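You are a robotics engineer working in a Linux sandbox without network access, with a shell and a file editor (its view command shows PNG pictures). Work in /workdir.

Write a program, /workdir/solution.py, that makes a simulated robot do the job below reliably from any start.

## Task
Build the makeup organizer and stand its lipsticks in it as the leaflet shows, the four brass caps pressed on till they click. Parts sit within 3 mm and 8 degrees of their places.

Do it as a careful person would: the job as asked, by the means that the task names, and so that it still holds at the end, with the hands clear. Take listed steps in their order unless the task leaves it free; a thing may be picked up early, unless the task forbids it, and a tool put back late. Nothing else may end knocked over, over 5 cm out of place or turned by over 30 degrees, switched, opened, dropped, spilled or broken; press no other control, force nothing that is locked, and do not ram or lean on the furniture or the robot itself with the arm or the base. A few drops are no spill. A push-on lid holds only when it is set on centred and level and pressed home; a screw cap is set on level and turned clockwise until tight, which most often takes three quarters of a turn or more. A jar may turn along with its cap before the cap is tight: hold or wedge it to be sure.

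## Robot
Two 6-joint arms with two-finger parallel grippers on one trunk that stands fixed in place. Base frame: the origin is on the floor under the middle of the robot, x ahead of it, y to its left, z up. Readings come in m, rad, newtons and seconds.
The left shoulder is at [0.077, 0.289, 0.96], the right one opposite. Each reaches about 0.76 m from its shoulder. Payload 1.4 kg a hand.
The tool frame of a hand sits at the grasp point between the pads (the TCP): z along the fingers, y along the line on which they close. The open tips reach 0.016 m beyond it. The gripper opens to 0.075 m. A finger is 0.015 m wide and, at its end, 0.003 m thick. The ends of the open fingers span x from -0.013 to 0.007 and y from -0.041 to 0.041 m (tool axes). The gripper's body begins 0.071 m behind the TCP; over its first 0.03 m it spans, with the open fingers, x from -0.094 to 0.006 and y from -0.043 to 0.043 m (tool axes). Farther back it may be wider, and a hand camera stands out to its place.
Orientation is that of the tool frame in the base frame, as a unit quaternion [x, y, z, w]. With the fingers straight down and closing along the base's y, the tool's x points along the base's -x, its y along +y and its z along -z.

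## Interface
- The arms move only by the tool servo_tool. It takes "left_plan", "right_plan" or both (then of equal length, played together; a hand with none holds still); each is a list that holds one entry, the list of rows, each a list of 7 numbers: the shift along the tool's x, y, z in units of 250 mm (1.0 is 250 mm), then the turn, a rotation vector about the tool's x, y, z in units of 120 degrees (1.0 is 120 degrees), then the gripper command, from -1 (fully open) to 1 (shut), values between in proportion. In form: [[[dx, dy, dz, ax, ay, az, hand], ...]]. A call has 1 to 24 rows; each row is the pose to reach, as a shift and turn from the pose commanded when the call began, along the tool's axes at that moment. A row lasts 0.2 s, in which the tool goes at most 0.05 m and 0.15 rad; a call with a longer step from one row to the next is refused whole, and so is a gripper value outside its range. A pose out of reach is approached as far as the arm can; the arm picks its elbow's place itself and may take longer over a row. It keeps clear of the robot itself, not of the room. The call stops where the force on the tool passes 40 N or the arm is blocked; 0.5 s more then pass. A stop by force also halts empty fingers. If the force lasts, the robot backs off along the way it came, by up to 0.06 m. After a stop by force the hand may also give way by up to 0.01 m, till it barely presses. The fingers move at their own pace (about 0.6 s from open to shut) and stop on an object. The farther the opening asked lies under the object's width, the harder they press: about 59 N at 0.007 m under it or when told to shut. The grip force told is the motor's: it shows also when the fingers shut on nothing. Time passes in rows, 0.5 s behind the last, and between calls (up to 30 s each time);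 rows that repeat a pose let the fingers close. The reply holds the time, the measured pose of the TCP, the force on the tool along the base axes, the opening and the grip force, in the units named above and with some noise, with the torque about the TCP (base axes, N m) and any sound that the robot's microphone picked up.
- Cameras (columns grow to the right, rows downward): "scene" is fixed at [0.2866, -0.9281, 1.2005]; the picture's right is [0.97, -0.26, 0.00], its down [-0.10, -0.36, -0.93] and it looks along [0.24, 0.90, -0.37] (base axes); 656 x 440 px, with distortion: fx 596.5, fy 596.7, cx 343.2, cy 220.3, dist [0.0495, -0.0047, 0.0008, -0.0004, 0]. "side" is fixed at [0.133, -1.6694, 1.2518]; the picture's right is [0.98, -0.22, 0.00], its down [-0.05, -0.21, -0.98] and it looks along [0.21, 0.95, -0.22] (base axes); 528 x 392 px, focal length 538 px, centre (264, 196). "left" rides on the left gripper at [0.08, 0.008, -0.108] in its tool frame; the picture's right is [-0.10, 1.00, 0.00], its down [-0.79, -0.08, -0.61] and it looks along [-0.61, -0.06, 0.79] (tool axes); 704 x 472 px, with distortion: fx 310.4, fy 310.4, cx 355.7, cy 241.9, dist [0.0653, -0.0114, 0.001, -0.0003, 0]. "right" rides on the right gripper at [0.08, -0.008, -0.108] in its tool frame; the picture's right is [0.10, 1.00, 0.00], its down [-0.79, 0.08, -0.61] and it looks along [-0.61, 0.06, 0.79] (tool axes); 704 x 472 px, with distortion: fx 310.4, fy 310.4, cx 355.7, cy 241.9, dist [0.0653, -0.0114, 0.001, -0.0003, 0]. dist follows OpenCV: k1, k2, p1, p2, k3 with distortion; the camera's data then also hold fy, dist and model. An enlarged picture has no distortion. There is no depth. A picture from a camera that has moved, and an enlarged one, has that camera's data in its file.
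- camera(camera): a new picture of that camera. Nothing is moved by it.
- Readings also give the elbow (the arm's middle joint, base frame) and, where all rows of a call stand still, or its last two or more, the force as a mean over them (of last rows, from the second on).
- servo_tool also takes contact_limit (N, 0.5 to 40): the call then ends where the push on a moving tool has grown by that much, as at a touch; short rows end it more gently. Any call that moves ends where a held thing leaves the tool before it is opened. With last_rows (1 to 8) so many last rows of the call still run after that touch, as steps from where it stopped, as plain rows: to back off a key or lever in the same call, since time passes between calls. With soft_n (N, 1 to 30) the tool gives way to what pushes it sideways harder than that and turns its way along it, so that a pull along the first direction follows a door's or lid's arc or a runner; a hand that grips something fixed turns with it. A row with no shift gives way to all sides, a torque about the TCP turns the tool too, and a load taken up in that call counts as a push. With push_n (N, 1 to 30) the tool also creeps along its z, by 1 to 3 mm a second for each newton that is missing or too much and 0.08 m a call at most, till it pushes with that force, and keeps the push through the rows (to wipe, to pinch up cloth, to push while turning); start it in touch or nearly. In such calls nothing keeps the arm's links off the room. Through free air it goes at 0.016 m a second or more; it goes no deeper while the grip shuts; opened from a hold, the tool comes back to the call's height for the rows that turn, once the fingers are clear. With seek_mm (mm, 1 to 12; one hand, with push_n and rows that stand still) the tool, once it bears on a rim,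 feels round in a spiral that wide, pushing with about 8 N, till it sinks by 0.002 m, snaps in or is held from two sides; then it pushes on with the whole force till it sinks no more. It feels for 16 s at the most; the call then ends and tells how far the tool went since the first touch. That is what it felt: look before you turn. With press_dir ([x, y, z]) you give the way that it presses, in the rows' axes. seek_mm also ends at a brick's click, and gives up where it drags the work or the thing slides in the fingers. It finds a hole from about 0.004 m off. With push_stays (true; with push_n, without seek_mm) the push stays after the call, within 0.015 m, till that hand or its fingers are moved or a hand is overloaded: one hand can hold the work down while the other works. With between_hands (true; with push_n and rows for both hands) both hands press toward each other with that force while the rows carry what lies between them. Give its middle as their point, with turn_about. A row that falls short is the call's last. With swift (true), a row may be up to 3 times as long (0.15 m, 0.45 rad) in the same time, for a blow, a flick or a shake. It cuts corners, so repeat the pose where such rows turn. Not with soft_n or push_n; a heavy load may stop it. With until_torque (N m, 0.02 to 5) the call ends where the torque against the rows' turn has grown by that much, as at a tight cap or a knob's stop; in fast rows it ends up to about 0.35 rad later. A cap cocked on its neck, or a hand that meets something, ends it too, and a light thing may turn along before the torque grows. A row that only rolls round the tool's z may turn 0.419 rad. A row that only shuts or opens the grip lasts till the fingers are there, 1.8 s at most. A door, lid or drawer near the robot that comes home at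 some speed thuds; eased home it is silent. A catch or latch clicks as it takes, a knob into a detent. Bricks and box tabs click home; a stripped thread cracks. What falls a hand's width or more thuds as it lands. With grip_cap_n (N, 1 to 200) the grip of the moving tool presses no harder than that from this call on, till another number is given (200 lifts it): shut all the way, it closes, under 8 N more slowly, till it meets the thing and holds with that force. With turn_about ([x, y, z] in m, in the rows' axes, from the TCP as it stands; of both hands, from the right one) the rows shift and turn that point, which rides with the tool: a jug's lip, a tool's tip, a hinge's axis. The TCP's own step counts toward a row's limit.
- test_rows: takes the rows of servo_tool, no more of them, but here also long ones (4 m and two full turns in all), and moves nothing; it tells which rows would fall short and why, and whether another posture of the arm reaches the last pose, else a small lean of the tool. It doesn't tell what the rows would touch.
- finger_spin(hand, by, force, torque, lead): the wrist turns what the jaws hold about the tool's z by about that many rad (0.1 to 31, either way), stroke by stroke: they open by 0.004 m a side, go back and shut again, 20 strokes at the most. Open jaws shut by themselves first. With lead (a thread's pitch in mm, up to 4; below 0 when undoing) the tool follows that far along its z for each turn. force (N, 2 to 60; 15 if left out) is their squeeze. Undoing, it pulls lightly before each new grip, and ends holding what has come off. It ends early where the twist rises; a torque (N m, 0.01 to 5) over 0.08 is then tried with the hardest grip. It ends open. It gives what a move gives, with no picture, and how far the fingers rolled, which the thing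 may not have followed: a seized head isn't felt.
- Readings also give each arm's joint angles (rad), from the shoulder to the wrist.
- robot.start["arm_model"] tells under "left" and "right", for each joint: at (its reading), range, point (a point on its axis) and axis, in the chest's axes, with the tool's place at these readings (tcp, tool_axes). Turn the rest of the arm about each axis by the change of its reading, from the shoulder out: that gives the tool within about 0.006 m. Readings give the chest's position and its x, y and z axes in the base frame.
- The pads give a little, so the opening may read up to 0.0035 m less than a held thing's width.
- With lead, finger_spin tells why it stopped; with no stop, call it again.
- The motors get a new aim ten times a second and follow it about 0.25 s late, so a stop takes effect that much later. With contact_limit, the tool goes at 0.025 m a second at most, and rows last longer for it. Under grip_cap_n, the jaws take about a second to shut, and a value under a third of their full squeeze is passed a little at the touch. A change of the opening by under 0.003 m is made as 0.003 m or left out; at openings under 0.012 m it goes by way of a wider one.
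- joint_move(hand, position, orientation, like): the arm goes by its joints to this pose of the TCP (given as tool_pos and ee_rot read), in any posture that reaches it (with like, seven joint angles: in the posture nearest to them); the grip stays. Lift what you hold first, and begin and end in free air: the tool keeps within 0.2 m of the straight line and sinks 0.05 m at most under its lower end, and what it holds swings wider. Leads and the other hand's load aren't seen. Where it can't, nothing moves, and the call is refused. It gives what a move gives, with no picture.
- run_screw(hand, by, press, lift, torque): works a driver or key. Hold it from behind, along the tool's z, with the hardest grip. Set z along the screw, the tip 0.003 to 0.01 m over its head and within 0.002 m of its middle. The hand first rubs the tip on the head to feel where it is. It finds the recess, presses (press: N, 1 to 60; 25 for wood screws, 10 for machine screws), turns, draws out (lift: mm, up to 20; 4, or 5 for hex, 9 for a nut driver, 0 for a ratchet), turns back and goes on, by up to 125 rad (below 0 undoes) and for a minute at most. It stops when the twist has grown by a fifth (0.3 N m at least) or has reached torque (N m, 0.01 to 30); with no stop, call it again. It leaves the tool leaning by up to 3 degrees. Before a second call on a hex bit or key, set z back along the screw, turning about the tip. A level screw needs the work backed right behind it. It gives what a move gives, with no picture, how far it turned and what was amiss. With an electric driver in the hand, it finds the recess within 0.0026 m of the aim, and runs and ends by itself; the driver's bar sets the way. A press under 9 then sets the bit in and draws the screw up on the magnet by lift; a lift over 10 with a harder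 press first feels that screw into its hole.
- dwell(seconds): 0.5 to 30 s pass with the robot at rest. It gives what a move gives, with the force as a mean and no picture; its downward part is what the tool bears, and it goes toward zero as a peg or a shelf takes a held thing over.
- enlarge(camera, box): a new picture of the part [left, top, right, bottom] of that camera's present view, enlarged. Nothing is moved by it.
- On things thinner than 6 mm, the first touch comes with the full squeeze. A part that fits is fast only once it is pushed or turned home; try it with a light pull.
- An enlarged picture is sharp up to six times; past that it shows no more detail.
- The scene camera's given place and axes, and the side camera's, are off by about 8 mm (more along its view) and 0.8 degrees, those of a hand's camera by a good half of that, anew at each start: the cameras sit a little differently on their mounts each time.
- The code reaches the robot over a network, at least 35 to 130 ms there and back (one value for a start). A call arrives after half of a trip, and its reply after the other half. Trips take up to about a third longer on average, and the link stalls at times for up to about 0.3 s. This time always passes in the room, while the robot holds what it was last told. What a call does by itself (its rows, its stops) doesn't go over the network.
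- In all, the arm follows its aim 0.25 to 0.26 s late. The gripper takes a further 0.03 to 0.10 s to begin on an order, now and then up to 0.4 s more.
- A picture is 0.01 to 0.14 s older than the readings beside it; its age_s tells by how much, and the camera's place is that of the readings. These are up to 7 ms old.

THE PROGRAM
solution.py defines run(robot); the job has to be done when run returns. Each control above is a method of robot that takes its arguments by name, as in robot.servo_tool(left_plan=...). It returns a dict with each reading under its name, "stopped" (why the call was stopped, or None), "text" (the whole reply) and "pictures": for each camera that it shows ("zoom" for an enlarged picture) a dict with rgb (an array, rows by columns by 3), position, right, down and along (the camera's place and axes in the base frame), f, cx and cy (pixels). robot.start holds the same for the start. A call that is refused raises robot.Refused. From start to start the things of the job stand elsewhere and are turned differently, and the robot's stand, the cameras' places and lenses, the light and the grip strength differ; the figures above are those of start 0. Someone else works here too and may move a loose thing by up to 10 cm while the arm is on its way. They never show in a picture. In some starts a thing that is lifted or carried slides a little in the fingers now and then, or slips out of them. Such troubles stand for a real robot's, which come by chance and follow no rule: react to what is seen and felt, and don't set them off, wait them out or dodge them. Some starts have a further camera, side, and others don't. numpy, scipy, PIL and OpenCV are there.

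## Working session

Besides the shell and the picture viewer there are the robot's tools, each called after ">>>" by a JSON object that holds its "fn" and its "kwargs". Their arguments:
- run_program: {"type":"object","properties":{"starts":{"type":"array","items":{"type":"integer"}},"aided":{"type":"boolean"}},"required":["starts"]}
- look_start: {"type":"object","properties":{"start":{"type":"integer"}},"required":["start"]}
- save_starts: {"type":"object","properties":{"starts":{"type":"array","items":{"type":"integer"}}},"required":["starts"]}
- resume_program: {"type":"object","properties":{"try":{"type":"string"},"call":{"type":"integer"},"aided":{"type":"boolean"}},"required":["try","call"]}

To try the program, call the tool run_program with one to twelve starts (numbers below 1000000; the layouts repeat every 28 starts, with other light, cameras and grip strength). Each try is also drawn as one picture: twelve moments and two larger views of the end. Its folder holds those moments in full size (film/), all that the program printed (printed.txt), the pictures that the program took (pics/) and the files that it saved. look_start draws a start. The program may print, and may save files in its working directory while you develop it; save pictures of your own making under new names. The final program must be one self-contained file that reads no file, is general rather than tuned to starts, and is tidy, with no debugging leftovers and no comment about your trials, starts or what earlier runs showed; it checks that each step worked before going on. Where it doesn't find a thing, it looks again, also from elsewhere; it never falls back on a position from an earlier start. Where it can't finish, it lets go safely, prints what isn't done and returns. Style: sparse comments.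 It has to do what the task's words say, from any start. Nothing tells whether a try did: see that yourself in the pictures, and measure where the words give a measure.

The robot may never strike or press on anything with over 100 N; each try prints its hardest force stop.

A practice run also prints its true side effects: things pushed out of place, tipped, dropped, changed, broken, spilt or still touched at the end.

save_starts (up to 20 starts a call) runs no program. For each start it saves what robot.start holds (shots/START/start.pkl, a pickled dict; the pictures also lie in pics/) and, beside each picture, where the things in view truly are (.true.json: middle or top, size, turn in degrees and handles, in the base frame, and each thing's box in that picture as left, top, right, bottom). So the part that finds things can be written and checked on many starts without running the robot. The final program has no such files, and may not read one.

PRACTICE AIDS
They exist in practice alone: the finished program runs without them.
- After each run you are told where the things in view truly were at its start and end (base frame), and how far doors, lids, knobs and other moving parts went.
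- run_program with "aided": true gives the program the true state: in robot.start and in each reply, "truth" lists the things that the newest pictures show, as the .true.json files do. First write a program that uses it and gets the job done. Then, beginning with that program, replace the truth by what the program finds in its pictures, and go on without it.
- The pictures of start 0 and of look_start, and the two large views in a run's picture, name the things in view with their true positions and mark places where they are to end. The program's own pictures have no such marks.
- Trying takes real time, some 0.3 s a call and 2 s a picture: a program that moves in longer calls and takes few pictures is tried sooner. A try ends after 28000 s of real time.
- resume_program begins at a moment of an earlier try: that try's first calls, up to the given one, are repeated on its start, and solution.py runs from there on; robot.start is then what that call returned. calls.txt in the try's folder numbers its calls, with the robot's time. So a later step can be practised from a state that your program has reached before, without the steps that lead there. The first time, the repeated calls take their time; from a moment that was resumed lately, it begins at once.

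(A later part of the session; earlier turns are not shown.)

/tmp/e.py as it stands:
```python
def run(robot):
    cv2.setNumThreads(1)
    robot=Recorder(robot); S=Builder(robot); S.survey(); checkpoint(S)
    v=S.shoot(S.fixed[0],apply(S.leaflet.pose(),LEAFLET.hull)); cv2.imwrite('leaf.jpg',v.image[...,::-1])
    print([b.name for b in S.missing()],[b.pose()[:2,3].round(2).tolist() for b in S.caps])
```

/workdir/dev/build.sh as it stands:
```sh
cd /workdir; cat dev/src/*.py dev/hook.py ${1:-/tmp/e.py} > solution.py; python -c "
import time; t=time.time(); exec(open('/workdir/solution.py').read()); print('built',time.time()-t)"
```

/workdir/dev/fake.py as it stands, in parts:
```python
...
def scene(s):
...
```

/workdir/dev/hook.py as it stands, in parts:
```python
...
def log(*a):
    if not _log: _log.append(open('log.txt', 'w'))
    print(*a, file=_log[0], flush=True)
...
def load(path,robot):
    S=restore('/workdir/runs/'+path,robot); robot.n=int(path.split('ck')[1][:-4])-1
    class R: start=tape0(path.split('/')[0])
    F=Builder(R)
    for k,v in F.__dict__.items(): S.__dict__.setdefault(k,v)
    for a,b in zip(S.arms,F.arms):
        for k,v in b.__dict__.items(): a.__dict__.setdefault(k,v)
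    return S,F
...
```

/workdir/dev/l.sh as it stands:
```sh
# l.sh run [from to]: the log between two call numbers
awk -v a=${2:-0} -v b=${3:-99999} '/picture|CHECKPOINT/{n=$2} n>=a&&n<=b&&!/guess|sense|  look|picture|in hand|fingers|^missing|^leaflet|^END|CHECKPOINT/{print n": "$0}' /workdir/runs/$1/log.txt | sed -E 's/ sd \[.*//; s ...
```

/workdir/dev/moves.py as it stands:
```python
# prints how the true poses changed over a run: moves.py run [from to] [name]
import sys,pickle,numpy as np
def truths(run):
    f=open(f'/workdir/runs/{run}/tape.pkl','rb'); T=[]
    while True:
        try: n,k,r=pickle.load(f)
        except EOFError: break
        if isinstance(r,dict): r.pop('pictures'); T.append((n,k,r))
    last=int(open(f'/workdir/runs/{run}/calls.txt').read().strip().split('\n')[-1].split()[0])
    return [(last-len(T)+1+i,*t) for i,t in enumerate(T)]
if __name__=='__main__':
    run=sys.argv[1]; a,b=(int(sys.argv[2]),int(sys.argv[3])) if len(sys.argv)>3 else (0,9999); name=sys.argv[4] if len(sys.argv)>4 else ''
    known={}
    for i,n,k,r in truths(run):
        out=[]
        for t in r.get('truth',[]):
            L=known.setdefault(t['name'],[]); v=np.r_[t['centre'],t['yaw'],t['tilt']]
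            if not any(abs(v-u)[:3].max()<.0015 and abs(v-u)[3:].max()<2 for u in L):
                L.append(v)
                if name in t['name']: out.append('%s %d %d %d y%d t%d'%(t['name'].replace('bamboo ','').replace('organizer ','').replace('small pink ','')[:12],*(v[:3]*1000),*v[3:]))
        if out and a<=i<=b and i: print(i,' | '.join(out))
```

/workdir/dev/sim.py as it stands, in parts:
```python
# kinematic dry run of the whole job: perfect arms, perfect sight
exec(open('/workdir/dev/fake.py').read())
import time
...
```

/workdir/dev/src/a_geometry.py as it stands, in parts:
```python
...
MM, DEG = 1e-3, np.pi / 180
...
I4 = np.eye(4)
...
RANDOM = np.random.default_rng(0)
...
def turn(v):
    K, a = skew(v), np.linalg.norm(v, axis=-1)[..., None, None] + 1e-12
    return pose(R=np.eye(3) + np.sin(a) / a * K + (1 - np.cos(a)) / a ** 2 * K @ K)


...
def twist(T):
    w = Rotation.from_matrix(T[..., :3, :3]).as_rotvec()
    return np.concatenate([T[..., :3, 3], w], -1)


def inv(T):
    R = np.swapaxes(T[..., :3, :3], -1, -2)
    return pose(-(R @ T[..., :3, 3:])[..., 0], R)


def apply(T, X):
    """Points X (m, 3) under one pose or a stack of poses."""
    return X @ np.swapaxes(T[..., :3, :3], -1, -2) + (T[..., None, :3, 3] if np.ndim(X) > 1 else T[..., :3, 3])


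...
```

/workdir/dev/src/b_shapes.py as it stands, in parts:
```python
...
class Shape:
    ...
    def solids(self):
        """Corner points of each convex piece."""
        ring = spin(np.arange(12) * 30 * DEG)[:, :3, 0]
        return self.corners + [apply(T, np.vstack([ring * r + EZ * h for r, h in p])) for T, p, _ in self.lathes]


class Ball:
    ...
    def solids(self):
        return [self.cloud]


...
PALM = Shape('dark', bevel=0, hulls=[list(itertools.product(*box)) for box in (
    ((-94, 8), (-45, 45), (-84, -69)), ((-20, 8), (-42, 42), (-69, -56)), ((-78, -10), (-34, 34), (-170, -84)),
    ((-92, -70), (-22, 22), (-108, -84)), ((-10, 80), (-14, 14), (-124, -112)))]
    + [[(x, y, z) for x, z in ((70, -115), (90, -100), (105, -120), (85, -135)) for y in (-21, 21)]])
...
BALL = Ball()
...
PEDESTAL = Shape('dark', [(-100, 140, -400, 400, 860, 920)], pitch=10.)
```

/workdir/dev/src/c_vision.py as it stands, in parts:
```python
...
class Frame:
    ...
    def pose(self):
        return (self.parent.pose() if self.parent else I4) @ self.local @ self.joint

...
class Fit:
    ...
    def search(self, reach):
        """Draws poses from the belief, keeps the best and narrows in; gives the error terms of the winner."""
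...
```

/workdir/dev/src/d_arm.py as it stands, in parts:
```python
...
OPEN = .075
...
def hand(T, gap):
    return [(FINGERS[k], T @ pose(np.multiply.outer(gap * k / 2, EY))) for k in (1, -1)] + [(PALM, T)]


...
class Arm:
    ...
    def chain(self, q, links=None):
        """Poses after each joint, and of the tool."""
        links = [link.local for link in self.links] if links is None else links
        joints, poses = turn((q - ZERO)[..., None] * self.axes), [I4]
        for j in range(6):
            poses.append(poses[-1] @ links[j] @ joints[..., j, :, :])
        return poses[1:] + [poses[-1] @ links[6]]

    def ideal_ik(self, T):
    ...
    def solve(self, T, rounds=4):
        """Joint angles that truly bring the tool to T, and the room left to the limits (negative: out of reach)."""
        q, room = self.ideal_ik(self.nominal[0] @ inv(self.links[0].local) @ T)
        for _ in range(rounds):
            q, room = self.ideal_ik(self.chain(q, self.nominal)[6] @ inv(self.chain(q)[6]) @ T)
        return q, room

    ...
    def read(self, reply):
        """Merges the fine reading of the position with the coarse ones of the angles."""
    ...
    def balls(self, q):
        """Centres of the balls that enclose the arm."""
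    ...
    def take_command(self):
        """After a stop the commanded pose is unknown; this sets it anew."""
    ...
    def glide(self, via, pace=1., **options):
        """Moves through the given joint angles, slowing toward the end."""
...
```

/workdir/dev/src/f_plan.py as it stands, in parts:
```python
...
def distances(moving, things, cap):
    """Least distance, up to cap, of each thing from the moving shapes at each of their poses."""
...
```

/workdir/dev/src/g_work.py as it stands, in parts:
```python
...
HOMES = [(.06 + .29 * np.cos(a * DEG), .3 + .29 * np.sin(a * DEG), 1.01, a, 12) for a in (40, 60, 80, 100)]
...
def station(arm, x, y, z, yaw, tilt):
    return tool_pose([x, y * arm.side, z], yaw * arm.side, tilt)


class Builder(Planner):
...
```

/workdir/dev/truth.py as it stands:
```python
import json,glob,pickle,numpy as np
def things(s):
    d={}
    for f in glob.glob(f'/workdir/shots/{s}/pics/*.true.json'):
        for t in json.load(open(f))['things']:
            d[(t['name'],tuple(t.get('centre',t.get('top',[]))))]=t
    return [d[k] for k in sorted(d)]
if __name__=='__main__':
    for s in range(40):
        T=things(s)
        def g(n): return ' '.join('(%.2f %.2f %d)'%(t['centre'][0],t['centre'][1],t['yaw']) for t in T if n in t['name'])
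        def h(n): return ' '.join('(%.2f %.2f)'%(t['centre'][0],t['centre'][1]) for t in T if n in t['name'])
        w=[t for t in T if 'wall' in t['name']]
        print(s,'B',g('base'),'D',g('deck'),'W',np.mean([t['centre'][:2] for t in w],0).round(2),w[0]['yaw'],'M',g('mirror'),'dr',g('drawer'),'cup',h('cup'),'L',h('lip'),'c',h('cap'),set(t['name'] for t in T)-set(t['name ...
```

```bash
cd /workdir; cat > /tmp/q.py <<'E'
import re,collections
D=collections.defaultdict(list)
for s in (1,2,3,4,6,8,9,10,13,14,15,17):
    cur=None
    for l in open(f'runs/021_start{s}/log.txt'):
        if l.startswith('plan'): kind='seat' if ' seat ' in l else 'park'; name=re.sub('(red|purple|orange) ','',l[5:l.index(' left') if ' left' in l else l.index(' right')]); cur=''
        elif l.startswith('   insert') and cur is not None: cur+=l.split()[1] if l.split()[1]!='0' else '.'
        elif l.startswith('placed') and cur is not None: D[name,kind].append(f'{s}:{cur}'); cur=None
        elif l.startswith('TROUBLE') and cur: D[name,kind].append(f'{s}:{cur}X'); cur=None
for k,v in D.items(): print(k,' '.join(v))
E
python /tmp/q.py
cat > /tmp/body.py <<'E'


def run(robot):
    cv2.setNumThreads(1)
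    S=Builder(robot); out=[]
    for arm in S.arms: arm.take_command()
    for arm in S.arms: arm.glide([arm.solve(station(arm,*HOMES[2]))[0]])
    for arm in S.arms:
        arm.glide([arm.solve(station(arm,.36,.2,.98,0,0))[0]])
        now=arm.chain(arm.command,arm.nominal)[6]; n=0
        while n<450:
            p=RANDOM.uniform([.12,-.35,.76],[.42,.6,1.02]); T=station(arm,*p,RANDOM.uniform(-180,180),RANDOM.uniform(0,70))
            q,room=arm.ideal_ik(T)
            if room<.03 or min(arm.balls(q)[5:,0].min(),apply(T,PALM.hull)[:,0].min()+.046)>.26: continue
            n+=1
            row=np.r_[twist(inv(now)@T)/np.repeat([.25,120*DEG],3),-1]
            try: t=robot.test_rows(**{arm.name+'_plan':[[row.round(6).tolist()]]})['text']
            except robot.Refused as e: t='REF '+str(e)
            out.append((arm.name,q,T,t[:600]))
        arm.glide([arm.solve(station(arm,*HOMES[2]))[0]])
    _pickle.dump(out,open('body.pkl','wb')); print(out[0][3])
E
sh dev/build.sh /tmp/body.py
```

```text
('lipstick', 'park') 1:. 2:. 3:. 3:.123.123.123.123X 3:.1 3:. 4:. 6:. 8:. 8:. 9:. 10:. 10:. 13:.123.123.123.123X 13:. 14:.123.123.123.123X 14:.123.123.123.123X 14:. 17:.12
('cap', 'park') 1:. 1:. 3:. 6:. 6:. 9:. 9:. 10:. 13:. 14:. 17:. 17:.
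('wall', 'seat') 1:.123 1:.1. 1:..1 2:.123.123.12.1 2:.. 2:.1 2:.1.12. 3:.1. 3:.1 3:.1. 4:.. 4:.1. 4:.. 6:..123.1.1 6:.1. 6:.1 8:.123.12 8:.. 8:.123.1.123.12.12 9:.123.123.1 9:..123 9:.1 10:.1 10:..1 10:.1 13:.. 13:.12. 13:..1 14:.. 14:.. 14:.123X 15:.123X 17:.1. 17:.1 17:.1.
('deck', 'seat') 1:.1... 3:.... 4:.... 8:.1. 9:..1.. 10:.1.. 13:.1. 17:...1.
('cap', 'seat') 1:.. 1:.. 1:.1 1:. 3:.1 3:. 3:.1 3:..1 4:.1 4:. 4:..1 4:.. 8:. 8:. 8:. 9:. 10:.. 10:.. 10:.. 10:.1 13:. 13:. 17:. 17:. 17:.1 17:..
('drawer', 'seat') 1:...1.1.1.1.1.1.1.1.1.1.1.1.1.1.1.1.123...1........ 1:........... 3:...1....... 3:.............1 4:............. 4:. 4:. 4:. 4:. 8:............ 8:.1........... 9:............ 9:.1..1...1 10:....1........ 10:............ 17:............ 17:..........
('long divider', 'seat') 1:.123.123.1.123.123X 1:.1..1. 1:..123.123.123.123X 3:..123. 8:.12.. 9:..1... 10:..123.1...123.1..123.123X 10:.123..123.123...123.1..1.123.12..1.12
('short divider', 'seat') 1:...123..123.1.123..123X 3:..1...1 3:...12..1 8:........ 8:........ 9:...1.123...1..1 9:..1... 10:...1.... 10:....123.123...1.... 17:....123...123...1... 17:...123...1
('cup', 'seat') 1:.1. 3:.1.123...123... 8:.. 9:.. 10:... 17:...
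('mirror', 'seat') 1:.12. 3:.... 8:.1... 9:.12.. 10:.123.123.123.123X
('lipstick', 'seat') 1:....123.1..1 1:.......123.....1...123....... 1:........ 1:.......12. 1:..1...1.123.123 8:...... 8:....... 8:....... 9:..... 9:..1..... 9:..1...1 10:........ 10:........ 10:....... 10:....1.. 17:...... 17:...1... 17:........
('drawer', 'park') 6:. 8:. 13:. 17:.
built 0.9541425704956055
```

>>> {"fn": "run_program", "kwargs": {"starts": [0]}}

```text
start 0: the program ran to its end; ended at 94 s after 908 calls; force stops 0; side effects: none; picture: runs/024_start0/film.png
truly, at the start (base frame, m): organizer base middle [0.602, -0.023, 0.78], turned -78.0 degrees; bamboo wall panel middle [0.464, -0.219, 0.773], turned -83.0 degrees; bamboo wall panel middle [0.469, -0.264, 0.773], turned -83.0 degrees; bamboo wall panel middle [0.475, -0.309, 0.773], turned -83.0 degrees; organizer deck middle [0.642, 0.331, 0.755], turned -94.0 degrees; small pink drawer middle [0.47, 0.469, 0.763], turned -10.0 degrees; small pink drawer middle [0.457, 0.236, 0.763], turned 124.0 degrees; long divider middle [0.641, -0.252, 0.762], turned -3.0 degrees; short divider middle [0.48, -0.348, 0.762], turned -83.0 degrees; short divider middle [0.485, -0.388, 0.762], turned -83.0 degrees; framed mirror panel middle [0.681, -0.254, 0.8], turned -93.0 degrees; green brush cup middle [0.612, -0.446, 0.777], turned 54.0 degrees; red lipstick tube middle [0.451, 0.023, 0.778], turned -92.0 degrees; purple lipstick tube middle [0.43, 0.079, 0.778], turned 45.0 degrees; orange lipstick tube middle [0.459, -0.099, 0.778], turned -102.0 degrees; brass rod cap middle [0.411, -0.007, 0.747], turned -62.0 degrees
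truly, at the end (base frame, m): organizer base middle [0.602, -0.023, 0.78], turned -78.0 degrees; bamboo wall panel middle [0.464, -0.219, 0.773], turned -83.0 degrees; bamboo wall panel middle [0.469, -0.264, 0.773], turned -83.0 degrees; bamboo wall panel middle [0.475, -0.309, 0.773], turned -83.0 degrees; organizer deck middle [0.642, 0.331, 0.755], turned -94.0 degrees; small pink drawer middle [0.47, 0.469, 0.763], turned -10.0 degrees; small pink drawer middle [0.457, 0.236, 0.763], turned 124.0 degrees; long divider middle [0.641, -0.252, 0.762], turned -3.0 degrees; short divider middle [0.48, -0.348, 0.762], turned -83.0 degrees; short divider middle [0.485, -0.388, 0.762], turned -83.0 degrees; framed mirror panel middle [0.681, -0.254, 0.8], turned -93.0 degrees; green brush cup middle [0.612, -0.446, 0.777], turned 54.0 degrees; red lipstick tube middle [0.451, 0.023, 0.778], turned -92.0 degrees; purple lipstick tube middle [0.43, 0.079, 0.778], turned 45.0 degrees; orange lipstick tube middle [0.459, -0.099, 0.778], turned -102.0 degrees; brass rod cap middle [0.411, -0.007, 0.747], turned -62.0 degrees
every row is in reach
```

```bash
cd /workdir; cat > /tmp/q.py <<'E'
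exec(open('/workdir/dev/fake.py').read())
import re,collections
D=pickle.load(open('runs/024_start0/body.pkl','rb')); S=scene(0)
print(collections.Counter((n,re.sub(r'[-\d.]+','#',t)[:150]) for n,q,T,t in D).most_common(12))
import matplotlib; matplotlib.use('Agg')
E
python /tmp/q.py 2>&1 | cut -c1-1800
```

```text
[(('left', 'every row is in reach'), 392), (('right', 'every row is in reach'), 390), (('left', "left hand would fall short: row # (row #: the arm would meet the robot's body; short by # m and # rad; no clear posture reaches the last pose from her"), 56), (('right', "right hand would fall short: row # (row #: the arm would meet the robot's body; short by # m and # rad; no clear posture reaches the last pose from he"), 53), (('right', "right hand would fall short: row # (row #: the arm would meet the robot's body; short by # m and # rad; another posture of the arm reaches the last po"), 4), (('right', 'right hand would fall short: row # (row #: the arm would meet the other arm; short by # m and # rad; no clear posture reaches the last pose from here)'), 2), (('left', "left hand would fall short: row # (row #: the arm would meet the robot's body; short by # m and # rad; another posture of the arm reaches the last pos"), 1), (('left', 'left hand would fall short: row # (row #: joint # at its end (# is at the shoulder); short by # m and # rad; another posture of the arm reaches the la'), 1), (('right', 'right hand would fall short: row # (row #: joint # at its end (# is at the shoulder); short by # m and # rad; another posture of the arm reaches the l'), 1)]
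Traceback (most recent call last):
  File "/tmp/q.py", line 5, in <module>
    import matplotlib; matplotlib.use('Agg')
    ^^^^^^^^^^^^^^^^^
ModuleNotFoundError: No module named 'matplotlib'
```

```bash
cd /workdir; cat > /tmp/q.py <<'E'
exec(open('/workdir/dev/fake.py').read())
import re,collections
D=pickle.load(open('runs/024_start0/body.pkl','rb')); S=scene(0)
A={a.name:a for a in S.arms}
rows=[]
for n,q,T,t in D:
    a=A[n]; bad="robot's body" in t
    if not bad and 'every' not in t: continue
    sol=a.solids(q,OPEN); d=distances([(s,P[None]) for s,P in sol],[(None,PEDESTAL,I4)],.15)[0,0]
    H=np.vstack([apply(P,s.cloud) for s,P in hand(T,OPEN)]); B=a.balls(q)
    rows.append((bad,d,n,q,H,B,float(re.search(r'short by ([\d.]+)',t)[1]) if bad else 0))
for lo in np.arange(-.03,.15,.01):
    r=[x for x in rows if lo<=x[1]<lo+.01 or lo<-.025 and x[1]<lo]; print('%.0f'%(lo*1000),len(r),sum(x[0] for x in r),end=' | ')
print()
for x in sorted([x for x in rows if x[0]],key=lambda x:-x[1])[:14]:
    H,B=x[4],x[5]; print('%.0f'%(x[1]*1000),x[2],'short %.3f'%x[6],np.round(x[3],2),'hand',np.round(H[H[:,0].argmin()],3),'ball',B[5:,0].argmin()+5,np.round(B[5+B[5:,0].argmin()],3))
print()
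for x in sorted([x for x in rows if not x[0]],key=lambda x:x[1])[:8]:
    H,B=x[4],x[5]; print('%.0f'%(x[1]*1000),x[2],'hand',np.round(H[H[:,0].argmin()],3),'ball',B[5:,0].argmin()+5,np.round(B[5+B[5:,0].argmin()],3))
a=A['right']; q=np.array([1.328,.579,1.703,.401,2.33,1.285]); T=a.chain(q)[6]
print('case 4',[round(distances([(s,P[None])],[(None,PEDESTAL,I4)],.15)[0,0]*1000) for s,P in a.solids(q,0.)]); print(a.balls(q).round(3))
E
python /tmp/q.py 2>&1 | cut -c1-400
```

```text
-30 13 13 | -20 8 8 | -10 116 64 | 0 34 10 | 10 42 4 | 20 47 4 | 30 45 4 | 40 44 3 | 50 56 1 | 60 63 2 | 70 70 0 | 80 61 0 | 90 42 1 | 100 58 0 | 110 47 0 | 120 35 0 | 130 41 0 | 140 74 0 | 
91 right short 0.151 [-1.37  0.33  2.34  0.46  1.68  1.43] hand [ 0.03 -0.53  0.83] ball 5 [ 0.1  -0.48  1.18]
66 right short 0.107 [-0.99  0.34  2.34  0.62  2.12  1.87] hand [ 0.08 -0.49  0.87] ball 5 [ 0.16 -0.46  1.18]
66 left short 0.035 [ 0.13 -1.1   2.45  1.09  1.76  0.22] hand [0.04 0.3  1.  ] ball 5 [-0.11  0.32  1.15]
51 left short 0.100 [-1.25  0.13  2.47  0.52  1.34 -1.47] hand [-0.    0.53  0.89] ball 5 [0.1  0.43 1.2 ]
44 right short 0.059 [-1.09  0.17  2.43  0.48  1.67  1.03] hand [ 0.09 -0.54  0.88] ball 5 [ 0.13 -0.43  1.2 ]
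43 right short 0.006 [-0.02 -0.45  2.39  1.08  1.55 -0.19] hand [ 0.08 -0.31  1.03] ball 5 [ 0.04 -0.3   1.23]
42 right short 0.069 [-0.85  0.22  2.56  0.32  2.02  1.48] hand [ 0.09 -0.49  0.85] ball 5 [ 0.16 -0.42  1.18]
37 right short 0.009 [-0.19 -0.45  2.47  0.81  1.53 -0.12] hand [ 0.1  -0.35  0.98] ball 5 [ 0.04 -0.3   1.23]
34 right short 0.009 [1.66 0.11 1.86 1.13 2.47 1.52] hand [-0.03  0.01  0.96] ball 11 [0.03 0.06 1.11]
34 right short 0.061 [1.16 0.81 1.58 0.84 2.33 1.7 ] hand [0.15 0.1  0.79] ball 5 [ 0.18 -0.03  1.14]
31 right short 0.010 [ 0.22 -0.79  2.57  0.65  1.84  0.3 ] hand [ 0.11 -0.28  0.96] ball 5 [-0.03 -0.32  1.19]
25 right short 0.014 [-0.5   0.17  2.55  0.49  2.07  1.7 ] hand [ 0.14 -0.45  0.87] ball 5 [ 0.19 -0.37  1.19]
21 left short 0.062 [-0.26 -1.4   2.58  0.86  1.87  0.15] hand [0.05 0.31 0.99] ball 5 [-0.14  0.25  1.08]
21 left short 0.004 [ 1.05  0.46  2.36 -0.57  1.2  -0.29] hand [ 0.16 -0.04  0.84] ball 5 [0.17 0.12 1.16]

-3 left hand [0.09 0.09 0.9 ] ball 5 [0.16 0.17 1.2 ]
-3 left hand [0.13 0.26 0.93] ball 5 [0.1  0.26 1.22]
-3 left hand [ 0.08 -0.1   0.86] ball 5 [0.12 0.07 1.19]
-3 left hand [0.1  0.39 0.89] ball 5 [0.17 0.4  1.19]
-3 left hand [0.07 0.04 1.03] ball 5 [0.07 0.24 1.22]
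-3 left hand [ 0.14 -0.08  0.88] ball 5 [0.14 0.09 1.2 ]
-3 left hand [ 0.07 -0.15  1.  ] ball 5 [0.11 0.12 1.2 ]
-3 left hand [ 0.08 -0.05  0.88] ball 5 [0.13 0.07 1.19]
case 4 [59, 58, -3, 127, 150, 150, 150, 150, 150, 131, 101, 37, 64, 29]
[[ 0.07 -0.25  1.  ]
 [ 0.08 -0.22  1.05]
 [ 0.09 -0.2   1.09]
 [ 0.09 -0.17  1.14]
 [ 0.1  -0.14  1.18]
 [ 0.12 -0.06  1.19]
 [ 0.13 -0.02  1.16]
 [ 0.14  0.01  1.13]
 [ 0.14  0.04  1.1 ]
 [ 0.15  0.08  1.07]
 [ 0.16  0.11  1.  ]
 [ 0.17  0.16  1.02]
 [ 0.19  0.12  0.97]]
```

```bash
cd /workdir; cat > /tmp/q.py <<'E'
exec(open('/workdir/dev/fake.py').read())
import re,collections
D=pickle.load(open('runs/024_start0/body.pkl','rb')); S=scene(0)
A={a.name:a for a in S.arms}
P=[];bad=[]
for n,q,T,t in D:
    a=A[n]; b="robot's body" in t
    if not b and 'every' not in t: continue
    H=np.vstack([apply(X,s.cloud) for s,X in hand(T,OPEN)]+[c+BALL.cloud for c in a.balls(q)[9:]]); H[:,1]=abs(H[:,1]); P.append(H); bad.append(b)
P=np.array(P)*1000; bad=np.array(bad); res=[]
for x in range(80,200,10):
  for y in (350,400,450,500,550,600):
    m=(P[...,0]<x)&(P[...,1]<y)
    for z0 in (700,800,830,860):
      for z1 in (880,900,920,940):
        hit=(m&(P[...,2]>z0)&(P[...,2]<z1)).any(1); res.append((3*(bad&~hit).sum()+(hit&~bad).sum(),(bad&~hit).sum(),(hit&~bad).sum(),x,y,z0,z1))
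res.sort(); print(np.array(res[:8]))
x,y,z0,z1=res[0][3:]; hit=((P[...,0]<x)&(P[...,1]<y)&(P[...,2]>z0)&(P[...,2]<z1)).any(1)
Q=[d for d in D if "robot's body" in d[3] or 'every' in d[3]]
for k in np.flatnonzero(bad&~hit): print(Q[k][0],Q[k][1].round(2),P[k][P[k][:,0].argmin()].round(),Q[k][2][:3,3].round(2),re.search(r'short by ([\d.]+)',Q[k][3])[1])
E
python /tmp/q.py 2>&1 | cut -c1-400
```

```text
[[ 68  10  38 160 500 700 880]
 [ 68  10  38 160 500 800 880]
 [ 68  13  29 160 450 700 880]
 [ 68  13  29 160 450 800 880]
 [ 71  11  38 160 500 830 880]
 [ 71  14  29 160 450 830 880]
 [ 73   9  46 170 500 700 880]
 [ 73   9  46 170 500 800 880]]
left [-0.26 -1.4   2.58  0.86  1.87  0.15] [ -21.  291. 1153.] [0.2  0.38 1.01] 0.062
left [ 0.47 -0.07  2.58  0.61  1.57  0.18] [ 85. 234. 938.] [0.19 0.22 0.82] 0.024
left [ 0.13 -1.1   2.45  1.09  1.76  0.22] [  25.  299. 1191.] [0.19 0.3  0.98] 0.035
right [-0.02 -0.45  2.39  1.08  1.55 -0.19] [  81.  307. 1028.] [ 0.2  -0.31  0.92] 0.006
right [-0.81 -0.71  2.46  1.26  1.65  0.52] [  63.  360. 1001.] [ 0.13 -0.36  0.93] 0.015
right [1.66 0.11 1.86 1.13 2.47 1.52] [-26.  14. 962.] [0.13 0.01 0.97] 0.009
right [-0.19 -0.45  2.47  0.81  1.53 -0.12] [102. 346. 985.] [ 0.24 -0.33  0.9 ] 0.009
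right [ 0.22 -0.79  2.57  0.65  1.84  0.3 ] [  96.  282. 1153.] [ 0.27 -0.29  0.95] 0.01
right [-0.44 -0.79  2.41  1.36  1.57  0.02] [   9.  296. 1052.] [ 0.13 -0.33  0.95] 0.04
right [ 0.08 -0.49  2.44  1.12  1.56 -0.14] [  64.  299. 1027.] [ 0.18 -0.3   0.91] 0.027
```

```bash
cd /workdir; for s in 9 10; do grep -n "plan short\|placed short\|plan .*lipstick.*seat\|placed.*lipstick" runs/021_start$s/log.txt >/dev/null; sh dev/l.sh 021_start$s | grep "plan short\|placed short\|plan .*lipstick.*seat\|placed.*lipstick\|plan cup\|plan mirror" | tail -13 | cut -c1-90; python dev/moves.py 021_start$s 0 9999 short | tail -9; done; sh dev/l.sh 021_start8 | grep -B3 -A1 "no way" | head -8; sh dev/l.sh 021_start9 | grep -B3 -A1 "no way" | head -8
```

```text
465: plan short divider right row 21 tilt 28 skew 0 0 cost 0.2 0.6 0.8 seat []
523: placed short divider [ 0.8 0.5 0.6 0.1 -0.0 0.6]
523: plan short divider right row 22 tilt 35 skew 0 0 cost 0.4 0.7 1.0 seat []
561: placed short divider [ 0.4 -0.1 0.3 0.0 0.0 0.2]
561: plan mirror right row 25 tilt 59 skew -8 16 cost 2.1 0.9 3.1 seat []
566: plan mirror right row 26 tilt 64 skew -8 16 cost 2.1 1.2 3.3 seat []
604: plan cup right row 12 tilt 64 skew 0 0 cost 2.3 1.3 3.6 seat []
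645: plan purple lipstick right row 6 tilt 28 skew 0 0 cost 0.3 0.5 0.8 seat []
674: placed purple lipstick [-0.1 0. -0.0 -1.5 0.3 0. ]
674: plan orange lipstick left row 8 tilt 42 skew 0 0 cost 0.4 0.6 1.0 seat []
715: placed orange lipstick [ 2.6 -0.6 1.4 -0.4 1.5 0.0]
715: plan red lipstick right row 8 tilt 42 skew 0 0 cost 0.8 3.4 4.2 seat []
750: placed red lipstick [ 2.1 2.8 -1.9 3.2 -3.6 0.1 ]
545 short divide 544 -85 868 y-32 t0
552 short divide 543 -86 857 y-33 t0
553 short divide 544 -85 853 y-33 t0
554 short divide 543 -85 844 y-33 t1
555 short divide 543 -86 837 y-32 t0
556 short divide 544 -85 832 y-33 t0
557 short divide 544 -85 829 y-33 t0
742 short divide 544 -86 829 y-17 t0
743 short divide 544 -86 829 y-20 t0
735: placed short divider [-0.3 -0.0 1.5 1.0 0.1 -0.0]
735: plan short divider right row 22 tilt 35 skew 0 0 cost 0.4 0.8 1.2 seat []
795: placed short divider [-0.3 -0.1 0.5 -0.3 0.8 0.0]
795: plan cup right row 8 tilt 42 skew 0 0 cost 0.5 0.4 0.9 seat []
837: plan mirror right row 113 tilt 69 skew -48 4 cost 6.9 1.7 8.6 seat []
1055: plan purple lipstick right row 6 tilt 28 skew 0 0 cost 0.3 0.4 0.7 seat []
1109: placed purple lipstick [-1.5 0.9 0.0 0.5 1.1 -0.0]
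1109: plan orange lipstick right row 6 tilt 28 skew 0 0 cost 0.3 0.4 0.7 seat []
1146: placed orange lipstick [-4.5 1.3 2.2 0.1 5.0 -0. ]
1146: plan orange lipstick right row 6 tilt 28 skew 0 0 cost 0.3 0.4 0.7 seat []
1184: placed orange lipstick [ 2.3 0.0 -0.3 -0.7 -2.1 -0.0]
1184: plan red lipstick right row 6 tilt 28 skew 0 0 cost 0.2 0.8 1.1 seat []
1226: placed red lipstick [ 3.4 -1.5 0.0 -0.1 0.7 0. ]
785 short divide 479 16 854 y-98 t1
786 short divide 480 17 851 y-98 t1
787 short divide 479 17 847 y-99 t1
788 short divide 478 15 840 y-98 t0
789 short divide 478 15 836 y-98 t0
790 short divide 479 16 831 y-98 t0
792 short divide 479 16 829 y-98 t0
1217 short divide 479 16 829 y-95 t0
1220 short divide 479 16 829 y-85 t0
358: press 7 [ 0.8 0.5 -0.4 0.2 -0.4 0. ] 
358: press 10 [ 1.7 1.3 -2.3 0.1 -0.3 0. ] snap
358: placed cap [ 0. 0. 0. 0. 0. -0.]
369: TROUBLE no way to move the cap
369: TROUBLE no way to move the cap
369: TROUBLE no way to move the cap
369: TROUBLE no way to move the cap
369: SKIP ['cap']
306: press 4 [ 0.1 0.8 0.6 0.1 -0.1 0. ] 
306: press 7 [ 0.2 0.9 -0.9 0.1 -0.0 0. ] snap
306: placed cap [ 0. 0. 0. 0. -0. 0.]
316: TROUBLE no way to move the cap
316: TROUBLE no way to move the cap
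316: TROUBLE no way to move the cap
316: TROUBLE no way to move the cap
316: SKIP ['cap', 'cap', 'cap']
```

```bash
cd /workdir; sh dev/l.sh 021_start9 715 750 | cut -c1-80; python dev/moves.py 021_start9 735 750 red;  sh dev/l.sh 021_start10 1184 1226 | cut -c1-80; python dev/moves.py 021_start10 1205 1226 red; ls runs/021_start9/o7[34]*
```

```text
715: placed orange lipstick [ 2.6 -0.6 1.4 -0.4 1.5 0.0]
715: plan red lipstick right row 8 tilt 42 skew 0 0 cost 0.8 3.4 4.2 seat []
720: took red lipstick miss 0.8 gap 19.5 21.5
729: watch [ 1.3 0.8 46.6 0.4 -1.0 0. ]
729: faint orange lipstick
734: watch [-1.3 0.1 39.3 0.2 0.2 -0. ]
735: scene [-0.9 0.3 39.3 0.4 -0.3 0. ]
735: insert 0 [ 1.0 -0.0 30.5 -0.1 -0.0 -0. ]
735: insert 0 [-0.2 -0.2 27.0 -0.2 0.0 0. ]
735: insert 1 [ 3.8 4.3 15.5 0.9 -0.9 0.0]
735: insert 0 [ 1.6 2.0 6.9 0.2 -0.4 0. ]
735: insert 0 [ 1.0 0.5 1.8 -0.1 -0.0 -0. ]
735: insert 0 [ 0.8 -0.2 1.6 -0.2 -0.0 -0. ]
735: insert 1 [ 0.9 1.1 -0.0 0.1 -0.0 0. ]
750: placed red lipstick [ 2.1 2.8 -1.9 3.2 -3.6 0.1 ]
740 red lipstick 563 -82 881 y107 t0
741 red lipstick 564 -82 878 y107 t1
742 red lipstick 558 -81 865 y108 t1
743 red lipstick 562 -83 858 y107 t1
744 red lipstick 563 -82 852 y107 t0
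746 red lipstick 562 -81 850 y108 t0
1184: placed orange lipstick [ 2.3 0.0 -0.3 -0.7 -2.1 -0.0]
1184: plan red lipstick right row 6 tilt 28 skew 0 0 cost 0.2 0.8 1.1 seat []
1189: took red lipstick miss 1.4 gap 19.3 25.6
1201: watch [-4.9 0.5 39.4 -0.5 -0.5 -0. ]
1201: faint short divider
1201: faint orange lipstick
1206: watch [-1.4 0.8 37.9 0.3 0.7 -0. ]
1206: scene [-1.4 0.8 37.9 0.3 0.7 -0. ]
1206: faint short divider
1206: faint orange lipstick
1211: watch [-0.5 0.1 36.9 0.1 0.6 -0. ]
1211: scene [-0.5 0.1 36.9 0.1 0.6 -0. ]
1211: insert 0 [ 1.3 -0.9 29.3 -0.2 -0.3 -0. ]
1211: insert 0 [ 0.3 -1.1 24.1 -0.2 -0.0 -0. ]
1211: insert 0 [ 0.4 0.2 19.8 -0. -0.1 -0. ]
1211: insert 0 [-1.1 0.1 17.1 -0.0 0.2 0. ]
1211: insert 1 [ 4.1 -2.2 11.3 -0.6 -0.6 -0. ]
1211: insert 0 [ 1.4 -0.2 5.6 -0.2 -0.4 -0. ]
1211: insert 0 [ 0.9 0.1 0.6 -0.0 -0.2 -0. ]
1226: placed red lipstick [ 3.4 -1.5 0.0 -0.1 0.7 0. ]
1207 red lipstick 470 35 897 y-78 t1
1208 red lipstick 468 32 891 y-78 t2
1212 red lipstick 467 34 892 y-78 t3
1213 red lipstick 465 33 887 y-78 t3
1216 red lipstick 466 31 881 y-78 t3
1217 red lipstick 466 32 875 y-78 t3
1218 red lipstick 467 32 871 y-78 t3
1219 red lipstick 467 33 868 y-78 t3
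1220 red lipstick 464 29 863 y-78 t4
1221 red lipstick 467 31 857 y-78 t3
1222 red lipstick 467 32 852 y-78 t3
1224 red lipstick 465 29 850 y-78 t0
runs/021_start9/o734.jpg
runs/021_start9/o735.jpg
```

```bash
cd /workdir; cat > dev/lag.py <<'E'
# joint commands and readings of the recorded runs
exec(open('/workdir/dev/fake.py').read())
from moves import truths
S=scene(0); out={}
for s in (1,2,3,6,8,9,10,13,17,4):
    T=truths(f'021_start{s}')
    for a in S.arms:
        cmd=None; R=[]
        for i,n,k,r in T:
            if not isinstance(r,dict) or n not in('servo_tool','joint_move'): continue
            if n=='joint_move' and k['hand']==a.name: cmd=pose(k['position'],Rotation.from_quat(k['orientation']).as_matrix()); continue
            p=k.get(a.name+'_plan')
            if p is None or cmd is None: continue
            if r['stopped'] or 'out of reach' in r['text']: break
            rows=np.array(p[0]); P=cmd@pose(rows[:,:3]*.25)@turn(rows[:,3:6]*120*DEG); cmd=P[-1]
            a.read(r); R.append(dict(i=i,c=a.ideal_ik(P)[0],q=a.reading.copy(),gap=a.gap,F=r[a.name+'_force'],grip=rows[-1,6],t=r['time_s']))
        out[s,a.name]=R
pickle.dump(out,open('/tmp/lag.pkl','wb'))
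E
python dev/lag.py; cat > /tmp/q.py <<'E'
import pickle,numpy as np
np.set_printoptions(precision=1,suppress=True,linewidth=200)
D=pickle.load(open('/tmp/lag.pkl','rb'))
for key,R in D.items():
    if len(R)<100: continue
    L=[[[],[]] for _ in range(6)]
    for p,r in zip(R,R[1:]):
        if r['grip']>.9: continue
        c=np.vstack([p['c'][-1:],r['c']]); 
        for j in range(6):
            d=np.diff(c[:,j]); d=d[abs(d)>2e-4]
            if len(d)>1 and abs(d[-2:].sum())>.002 and d[-1]*d[-2]>0 and (r['q'][j]-p['q'][j])*np.sign(d[-1])>.004 and np.all(d*d[-1]>0): L[j][int(d[-1]>0)].append((c[-1,j]-r['q'][j])*1000)
    print(key,' | '.join('%5.1f %4.1f (%.1f)'%((np.median(u)+np.median(d))/2,(np.median(u)-np.median(d))/2,np.std(np.r_[u-np.median(u),d-np.median(d)])) if len(u)>2 and len(d)>2 else '-' for d,u in L))
E
python /tmp/q.py
```

```text
(1, 'left')   1.2  4.5 (1.7) |  -2.3 13.9 (3.8) |  -1.6  8.6 (5.0) |   1.4  6.7 (4.2) |   0.5  5.3 (2.7) |  -1.0  5.7 (3.4)
(1, 'right')   1.0  4.0 (1.5) |  -0.2 13.5 (3.4) |  -3.6 10.6 (4.9) |  -1.6  8.6 (6.0) |   0.1  5.4 (2.8) |   0.2  7.5 (3.0)
(2, 'right')  -1.1  4.2 (3.0) |  -4.1 14.3 (3.1) |   1.1  8.7 (5.7) |  -4.0  4.8 (6.9) | - | -
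(3, 'left')  -1.1  4.2 (1.3) |  -0.1 13.0 (4.2) |  -1.7  9.3 (5.2) |   0.0  7.1 (5.7) |  -1.0  6.0 (2.2) |   0.9  4.8 (2.6)
(3, 'right')   0.1  4.5 (2.1) |  -2.0 15.3 (5.4) |  -3.8  8.6 (5.7) |  -1.0  8.3 (4.9) |  -0.1  6.5 (3.4) |  -0.5  5.8 (2.0)
(6, 'right')  -0.1  2.6 (2.1) |  -1.9 15.2 (3.3) |  -3.1  9.7 (5.3) |   0.5  7.9 (4.7) |   1.0  5.5 (3.4) |   1.8  7.9 (4.0)
(8, 'left')   0.4  4.1 (1.0) |  -5.4 14.7 (6.7) |   1.4  5.1 (5.4) |  -1.3  9.0 (7.1) |   2.1  6.5 (3.3) |   0.4  7.5 (1.8)
(8, 'right')   0.3  3.6 (2.1) |  -1.1 13.6 (3.3) |  -4.0  7.8 (4.6) |   1.9  5.7 (4.6) |  -1.2  6.7 (2.8) |   2.2  5.8 (2.6)
(9, 'left')  -0.3  4.4 (1.8) |  -0.0 14.0 (4.4) |  -1.3  7.1 (5.8) |  -1.0  7.8 (5.2) |   1.1 10.9 (3.3) |   0.5  7.7 (3.5)
(9, 'right')  -0.9  3.6 (1.7) |  -0.6 16.2 (4.8) |  -1.3  6.5 (7.6) |  -2.4  7.7 (6.6) |  -2.2  8.5 (3.2) |  -0.6  4.3 (2.7)
(10, 'left')  -0.6  4.3 (1.6) |  -0.5 14.2 (4.8) |   0.8  6.6 (6.4) |  -2.3  8.5 (5.1) |  -1.2  8.4 (2.9) |  -0.4  4.7 (2.4)
(10, 'right')  -1.0  3.8 (2.9) |  -1.8 16.3 (6.0) |  -3.8  7.6 (8.5) |   1.1  5.8 (6.1) |  -2.0  6.6 (2.9) |  -2.3  6.6 (4.4)
(13, 'left')   0.3  4.5 (2.2) |   0.5 12.4 (5.2) |  -3.8  7.8 (5.8) |  -0.5  6.2 (5.2) |   0.0  6.8 (3.7) |  -1.1  5.2 (4.6)
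(13, 'right')  -1.3  3.4 (0.9) |  -1.7 14.2 (3.2) |  -0.7  7.7 (3.3) |  -0.7  8.3 (3.9) |  -2.0  8.8 (2.3) |  -1.5  9.2 (2.6)
(17, 'left')  -0.5  3.4 (1.9) |  -1.1 15.6 (3.8) |  -1.7  7.1 (6.5) |   0.3  7.9 (4.9) |  -0.3  5.7 (2.9) |  -1.0  5.1 (2.4)
(17, 'right')  -0.1  4.2 (2.2) |  -3.8 15.8 (4.5) |  -1.3  7.2 (3.9) |  -0.4  7.1 (3.7) |  -0.2  5.5 (2.3) |  -1.2  6.5 (3.1)
(4, 'left')  -0.4  4.9 (3.0) |  -2.0 14.5 (5.3) |   2.0  7.4 (7.1) |  -2.0  6.4 (4.3) |   0.2  7.6 (3.1) |  -0.3  5.5 (4.4)
(4, 'right')  -0.2  4.2 (3.0) |  -2.6 15.7 (4.2) |  -2.9  8.6 (3.7) |   0.4  8.1 (4.2) |   0.1  5.9 (3.3) |  -1.3  5.6 (3.2)
```

```bash
cd /workdir; cat > /tmp/q.py <<'E'
import pickle,numpy as np
np.set_printoptions(precision=1,suppress=True,linewidth=200,sign=' ',formatter={'float':lambda x:'%5.1f'%x})
D=pickle.load(open('/tmp/lag.pkl','rb'))
for key,a,b in (((10,'right'),1208,1222),((9,'right'),731,741),((8,'right'),700,711)):
    R=D[key]; print(key)
    for p,r in zip(R,R[1:]):
        if a<=r['i']<=b: print(r['i'],'%2d'%len(r['c']),'dq',(r['q']-p['q'])*1000,'lag',(r['c'][-1]-r['q'])*1000)
    print(R[[x['i']>=a for x in R].index(True)]['q'].round(2).tolist())
E
python /tmp/q.py
```

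```text
(10, 'right')
1208  3 dq [ -5.6   4.8  10.2   2.3   2.7  -1.4] lag [ -9.1   3.3  16.0   0.8  -2.5 -14.3]
1209  3 dq [  5.1   5.1   3.2  -1.7 -10.6  -0.5] lag [ -2.1  -1.9  13.9  -8.8  -6.3 -14.2]
1210  3 dq [  0.9  -2.5  -0.8   1.4   8.9  -0.5] lag [ -3.0 -28.1  15.2 -10.3   0.2 -14.6]
1212  3 dq [  4.6  18.9 -46.1  33.6   8.8  -1.9] lag [ -4.1  -0.9   8.2  -3.6  -2.6 -16.1]
1213  3 dq [ -5.1  -7.1  29.5 -19.8  -6.9  -2.4] lag [-11.4 -21.9  -1.1   4.2 -10.3 -14.0]
1214  3 dq [ -3.2   1.6 -13.5   8.5   1.5   2.1] lag [ -8.4   4.8  -8.5   9.3   2.6  -4.0]
1215  3 dq [  5.1  -0.7  -5.0   4.9   1.8   0.1] lag [ -1.1   6.5  -4.1   5.5   1.7  -4.1]
1216  8 dq [  1.4   3.3  35.4 -26.2   1.7  -0.3] lag [ -2.4   1.8  14.3 -12.4   0.2  -3.7]
1217  6 dq [ -0.9  -1.5  21.8 -23.4  -5.0   1.0] lag [ -1.5 -24.6  19.9 -15.8  -8.6  -4.8]
1218  6 dq [  0.5   0.0  17.4 -19.9   5.2  -3.0] lag [ -2.0 -24.5  23.1 -16.6  -0.1 -13.3]
1219  6 dq [ -0.3   0.1  11.8 -15.6  -6.3   2.2] lag [ -1.8 -24.2  27.3 -17.5  -7.3  -3.6]
1220 22 dq [ -5.6   1.9  17.4  -0.3   4.0  -3.2] lag [ -7.3  10.4 -10.3  11.0 -10.6 -12.3]
1221  7 dq [  5.9   6.1  13.5 -27.4   2.3   1.6] lag [ -1.4  -5.1  26.2 -21.8   0.4  -2.0]
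1222  6 dq [  0.2  -2.6  23.4 -25.9  -0.1   0.3] lag [ -1.2 -25.4  21.8 -17.0 -12.9  -2.2]
[0.66, 0.78, 0.96, 0.93, 1.46, -0.14]
(9, 'right')
731  3 dq [  2.8 -15.0  23.1 -20.1   5.5  -0.5] lag [  2.9 -13.3  -2.0  -9.1  10.5  -4.9]
732  3 dq [ -5.4   1.2  -5.5   5.8   2.9   2.5] lag [ -3.9  13.8 -16.2  -2.8   7.8   4.6]
733  3 dq [ -0.4   5.6 -14.2   4.6  -1.6  -8.0] lag [ -3.5   9.2  -2.9  -7.4  -5.1   0.5]
736  3 dq [  5.4  -4.3  26.6 -20.5   5.2   8.9] lag [  5.0 -25.2  12.8 -19.9   7.6   4.5]
737  3 dq [  1.9  -6.5   4.6  -5.0  -3.5  -6.3] lag [  3.3 -20.8   9.4 -15.8  -3.1  -1.5]
738  3 dq [ -5.4  -3.1   7.3  -6.4   1.3   8.0] lag [ -3.5 -18.3   2.3  -9.4   9.9   3.1]
739  3 dq [ -1.7  -2.3  -9.7   6.8  -0.3 -10.1] lag [ -1.8 -16.0  -6.8  -4.1  10.9   0.6]
740  8 dq [  7.4   2.7  34.1 -30.2   1.2  10.8] lag [  3.4  12.7   3.4 -14.2  10.2   3.0]
741  6 dq [ -5.8   1.7  12.5 -18.3  -0.6  -4.2] lag [ -2.3  13.9   7.8 -15.8  10.9  -4.6]
[0.52, 0.72, 1.15, 0.69, 2.08, 0.74]
(8, 'right')
700  3 dq [  0.2   5.9  -3.6   5.1  -0.2   0.5] lag [ -4.0  14.9 -15.4   6.5  -1.8  -6.7]
701  3 dq [ -0.1   0.1  -0.2  -0.2   0.0  -0.1] lag [ -4.1  15.6 -15.2   7.1  -1.8  -6.6]
702  3 dq [ -0.1   5.5  -3.3   5.0   0.6   0.2] lag [ -4.2  11.1 -11.9   3.1  -2.5  -6.8]
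703  7 dq [ -0.7   1.5  33.5 -34.5   0.1  -0.4] lag [ -3.5  11.7   0.7  -3.9  -2.5  -6.4]
704  6 dq [  5.7   1.9  15.4 -17.0  -0.5  -0.6] lag [  2.8  12.3   7.8 -12.3  -2.1  -5.9]
705  6 dq [ -5.6   1.0  23.3 -27.4   0.4   0.7] lag [ -3.0  14.0  -0.7  -2.0  -2.4   5.9]
706  6 dq [  5.6   4.3  12.8 -15.2  -0.8   3.9] lag [  2.8  13.3   4.9  -8.8  -1.7   2.1]
707  6 dq [ -4.9   4.2  17.1 -19.7   4.8  -7.3] lag [ -3.7  12.5   2.6  -7.3   7.8  -2.0]
708  6 dq [ -0.2   1.2  21.2 -24.4  -2.2   3.5] lag [ -3.5  15.8  -2.0  -3.9  -3.8   6.2]
709  5 dq [  5.4   0.2   6.3  -9.5  -0.3   3.6] lag [  3.0  17.9  -0.6  -4.4  -3.5   2.4]
710  4 dq [ -2.6   0.3  -1.0  -0.6   0.1  -1.4] lag [  0.4  -0.4  -3.8   1.6   4.5   0.3]
711  1 dq [ -0.6  -0.6   0.5  -0.1   0.2   0.7] lag [  1.0   0.1  -4.3   1.7   4.3  -0.4]
[0.49, 0.64, 1.2, 0.94, 1.86, 0.7]
```

```bash
cd /workdir; cat > /tmp/q.py <<'E'
import pickle,numpy as np
np.set_printoptions(precision=2,suppress=True,linewidth=200,sign=' ')
D=pickle.load(open('/tmp/lag.pkl','rb'))
X=[];Y=[];K=[]
for key,R in D.items():
    for p,r in zip(R,R[1:]):
        if r['grip']>.9: continue
        c=np.vstack([p['c'][-1:],r['c']]); d=np.diff(c,axis=0); dq=r['q']-p['q']
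        m=np.flatnonzero(abs(d).max(1)>1e-4)
        if not len(m): continue
        last=d[m[-1]]; way=np.sign(dq)
        if all(abs(dq[j])>.004 and np.all(d[:,j]*way[j]>-3e-4) for j in (1,2,3)):
            X.append(np.r_[way,last*1000,r['q'],len(m),dq*1000]); Y.append((c[-1]-r['q'])*1000); K.append(key)
X=np.array(X);Y=np.array(Y); print(len(X))
keys=sorted(set(K)); oh=np.array([[k==u for u in keys] for k in K],float)
q=X[:,12:18]; g=np.c_[np.sin(q[:,1]),np.cos(q[:,1]+q[:,2]),np.sin(q[:,1:4].sum(1))]
def fit(name,cols):
    res=[];co=[]
    for j in (1,2,3):
        A=np.c_[oh,cols(j)]; w=np.linalg.lstsq(A,Y[:,j],rcond=None)[0]; res.append(Y[:,j]-A@w); co.append(w[len(keys):][:9])
    res=np.array(res); print(name,res.std(1),'corr',np.corrcoef(res)[np.triu_indices(3,1)],'sum sd %.2f'%res.sum(0).std()); 
    if len(co[0])<9: print(np.array(co))
    return res
fit('way',lambda j:X[:,j])
fit('ways',lambda j:X[:,1:4])
fit('ways+g',lambda j:np.c_[X[:,1:4],g])
r=fit('ways+last',lambda j:np.c_[X[:,1:4],np.tanh(X[:,7:10]/20)])
fit('way*key',lambda j:np.c_[oh*X[:,j:j+1],X[:,1:4],np.tanh(X[:,7:10]/20)])
for n in (1,2,4,7,12):
    m=(X[:,18]>=n)&(X[:,18]<{1:2,2:4,4:7,7:12,12:99}[n]); print(n,m.sum(),r[:,m].std(1),(r[:,m]*X[m,1:4].T).mean(1),r[:,m].sum(0).std())
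E
python /tmp/q.py
```

```text
686
way [ 4.64  6.12  5.34] corr [-0.54  0.34 -0.7 ] sum sd 5.34
[[ 14.42]
 [  7.72]
 [  7.45]]
ways [ 4.39  6.08  5.28] corr [-0.56  0.37 -0.71] sum sd 5.09
[[13.87  1.82  0.32]
 [-0.01  7.14 -0.97]
 [-1.45 -0.44  6.  ]]
ways+g [ 4.2   6.02  5.25] corr [-0.6   0.39 -0.73] sum sd 4.71
[[14.59  1.51  0.08 -3.56  4.35  3.36]
 [ 0.26  6.86 -1.23 -1.76  1.53 -2.66]
 [-1.38 -0.19  6.03  2.06  2.7  -1.17]]
ways+last [ 4.26  5.95  5.05] corr [-0.59  0.39 -0.71] sum sd 4.80
[[15.18  0.67 -2.31 -3.5   0.48  2.98]
 [ 1.37  5.13 -0.5  -3.7   2.78 -2.54]
 [-2.97  0.13  2.99  6.64  1.7   8.35]]
way*key [ 4.17  5.77  4.89] corr [-0.56  0.39 -0.71] sum sd 4.87
1 24 [ 5.28  6.32  5.08] [-1.68 -1.5  -1.59] 6.658765035541022
2 239 [ 3.62  5.26  4.87] [ 0.04  0.58  0.05] 3.892030594135826
4 262 [ 4.08  6.37  5.27] [ 0.56 -0.11  0.09] 4.08660584213062
7 35 [ 6.47  7.01  5.46] [ 0.53 -0.56 -0.84] 7.694725012250049
12 126 [ 4.18  5.77  4.7 ] [-1.08 -0.43  0.26] 5.446063235510585
```

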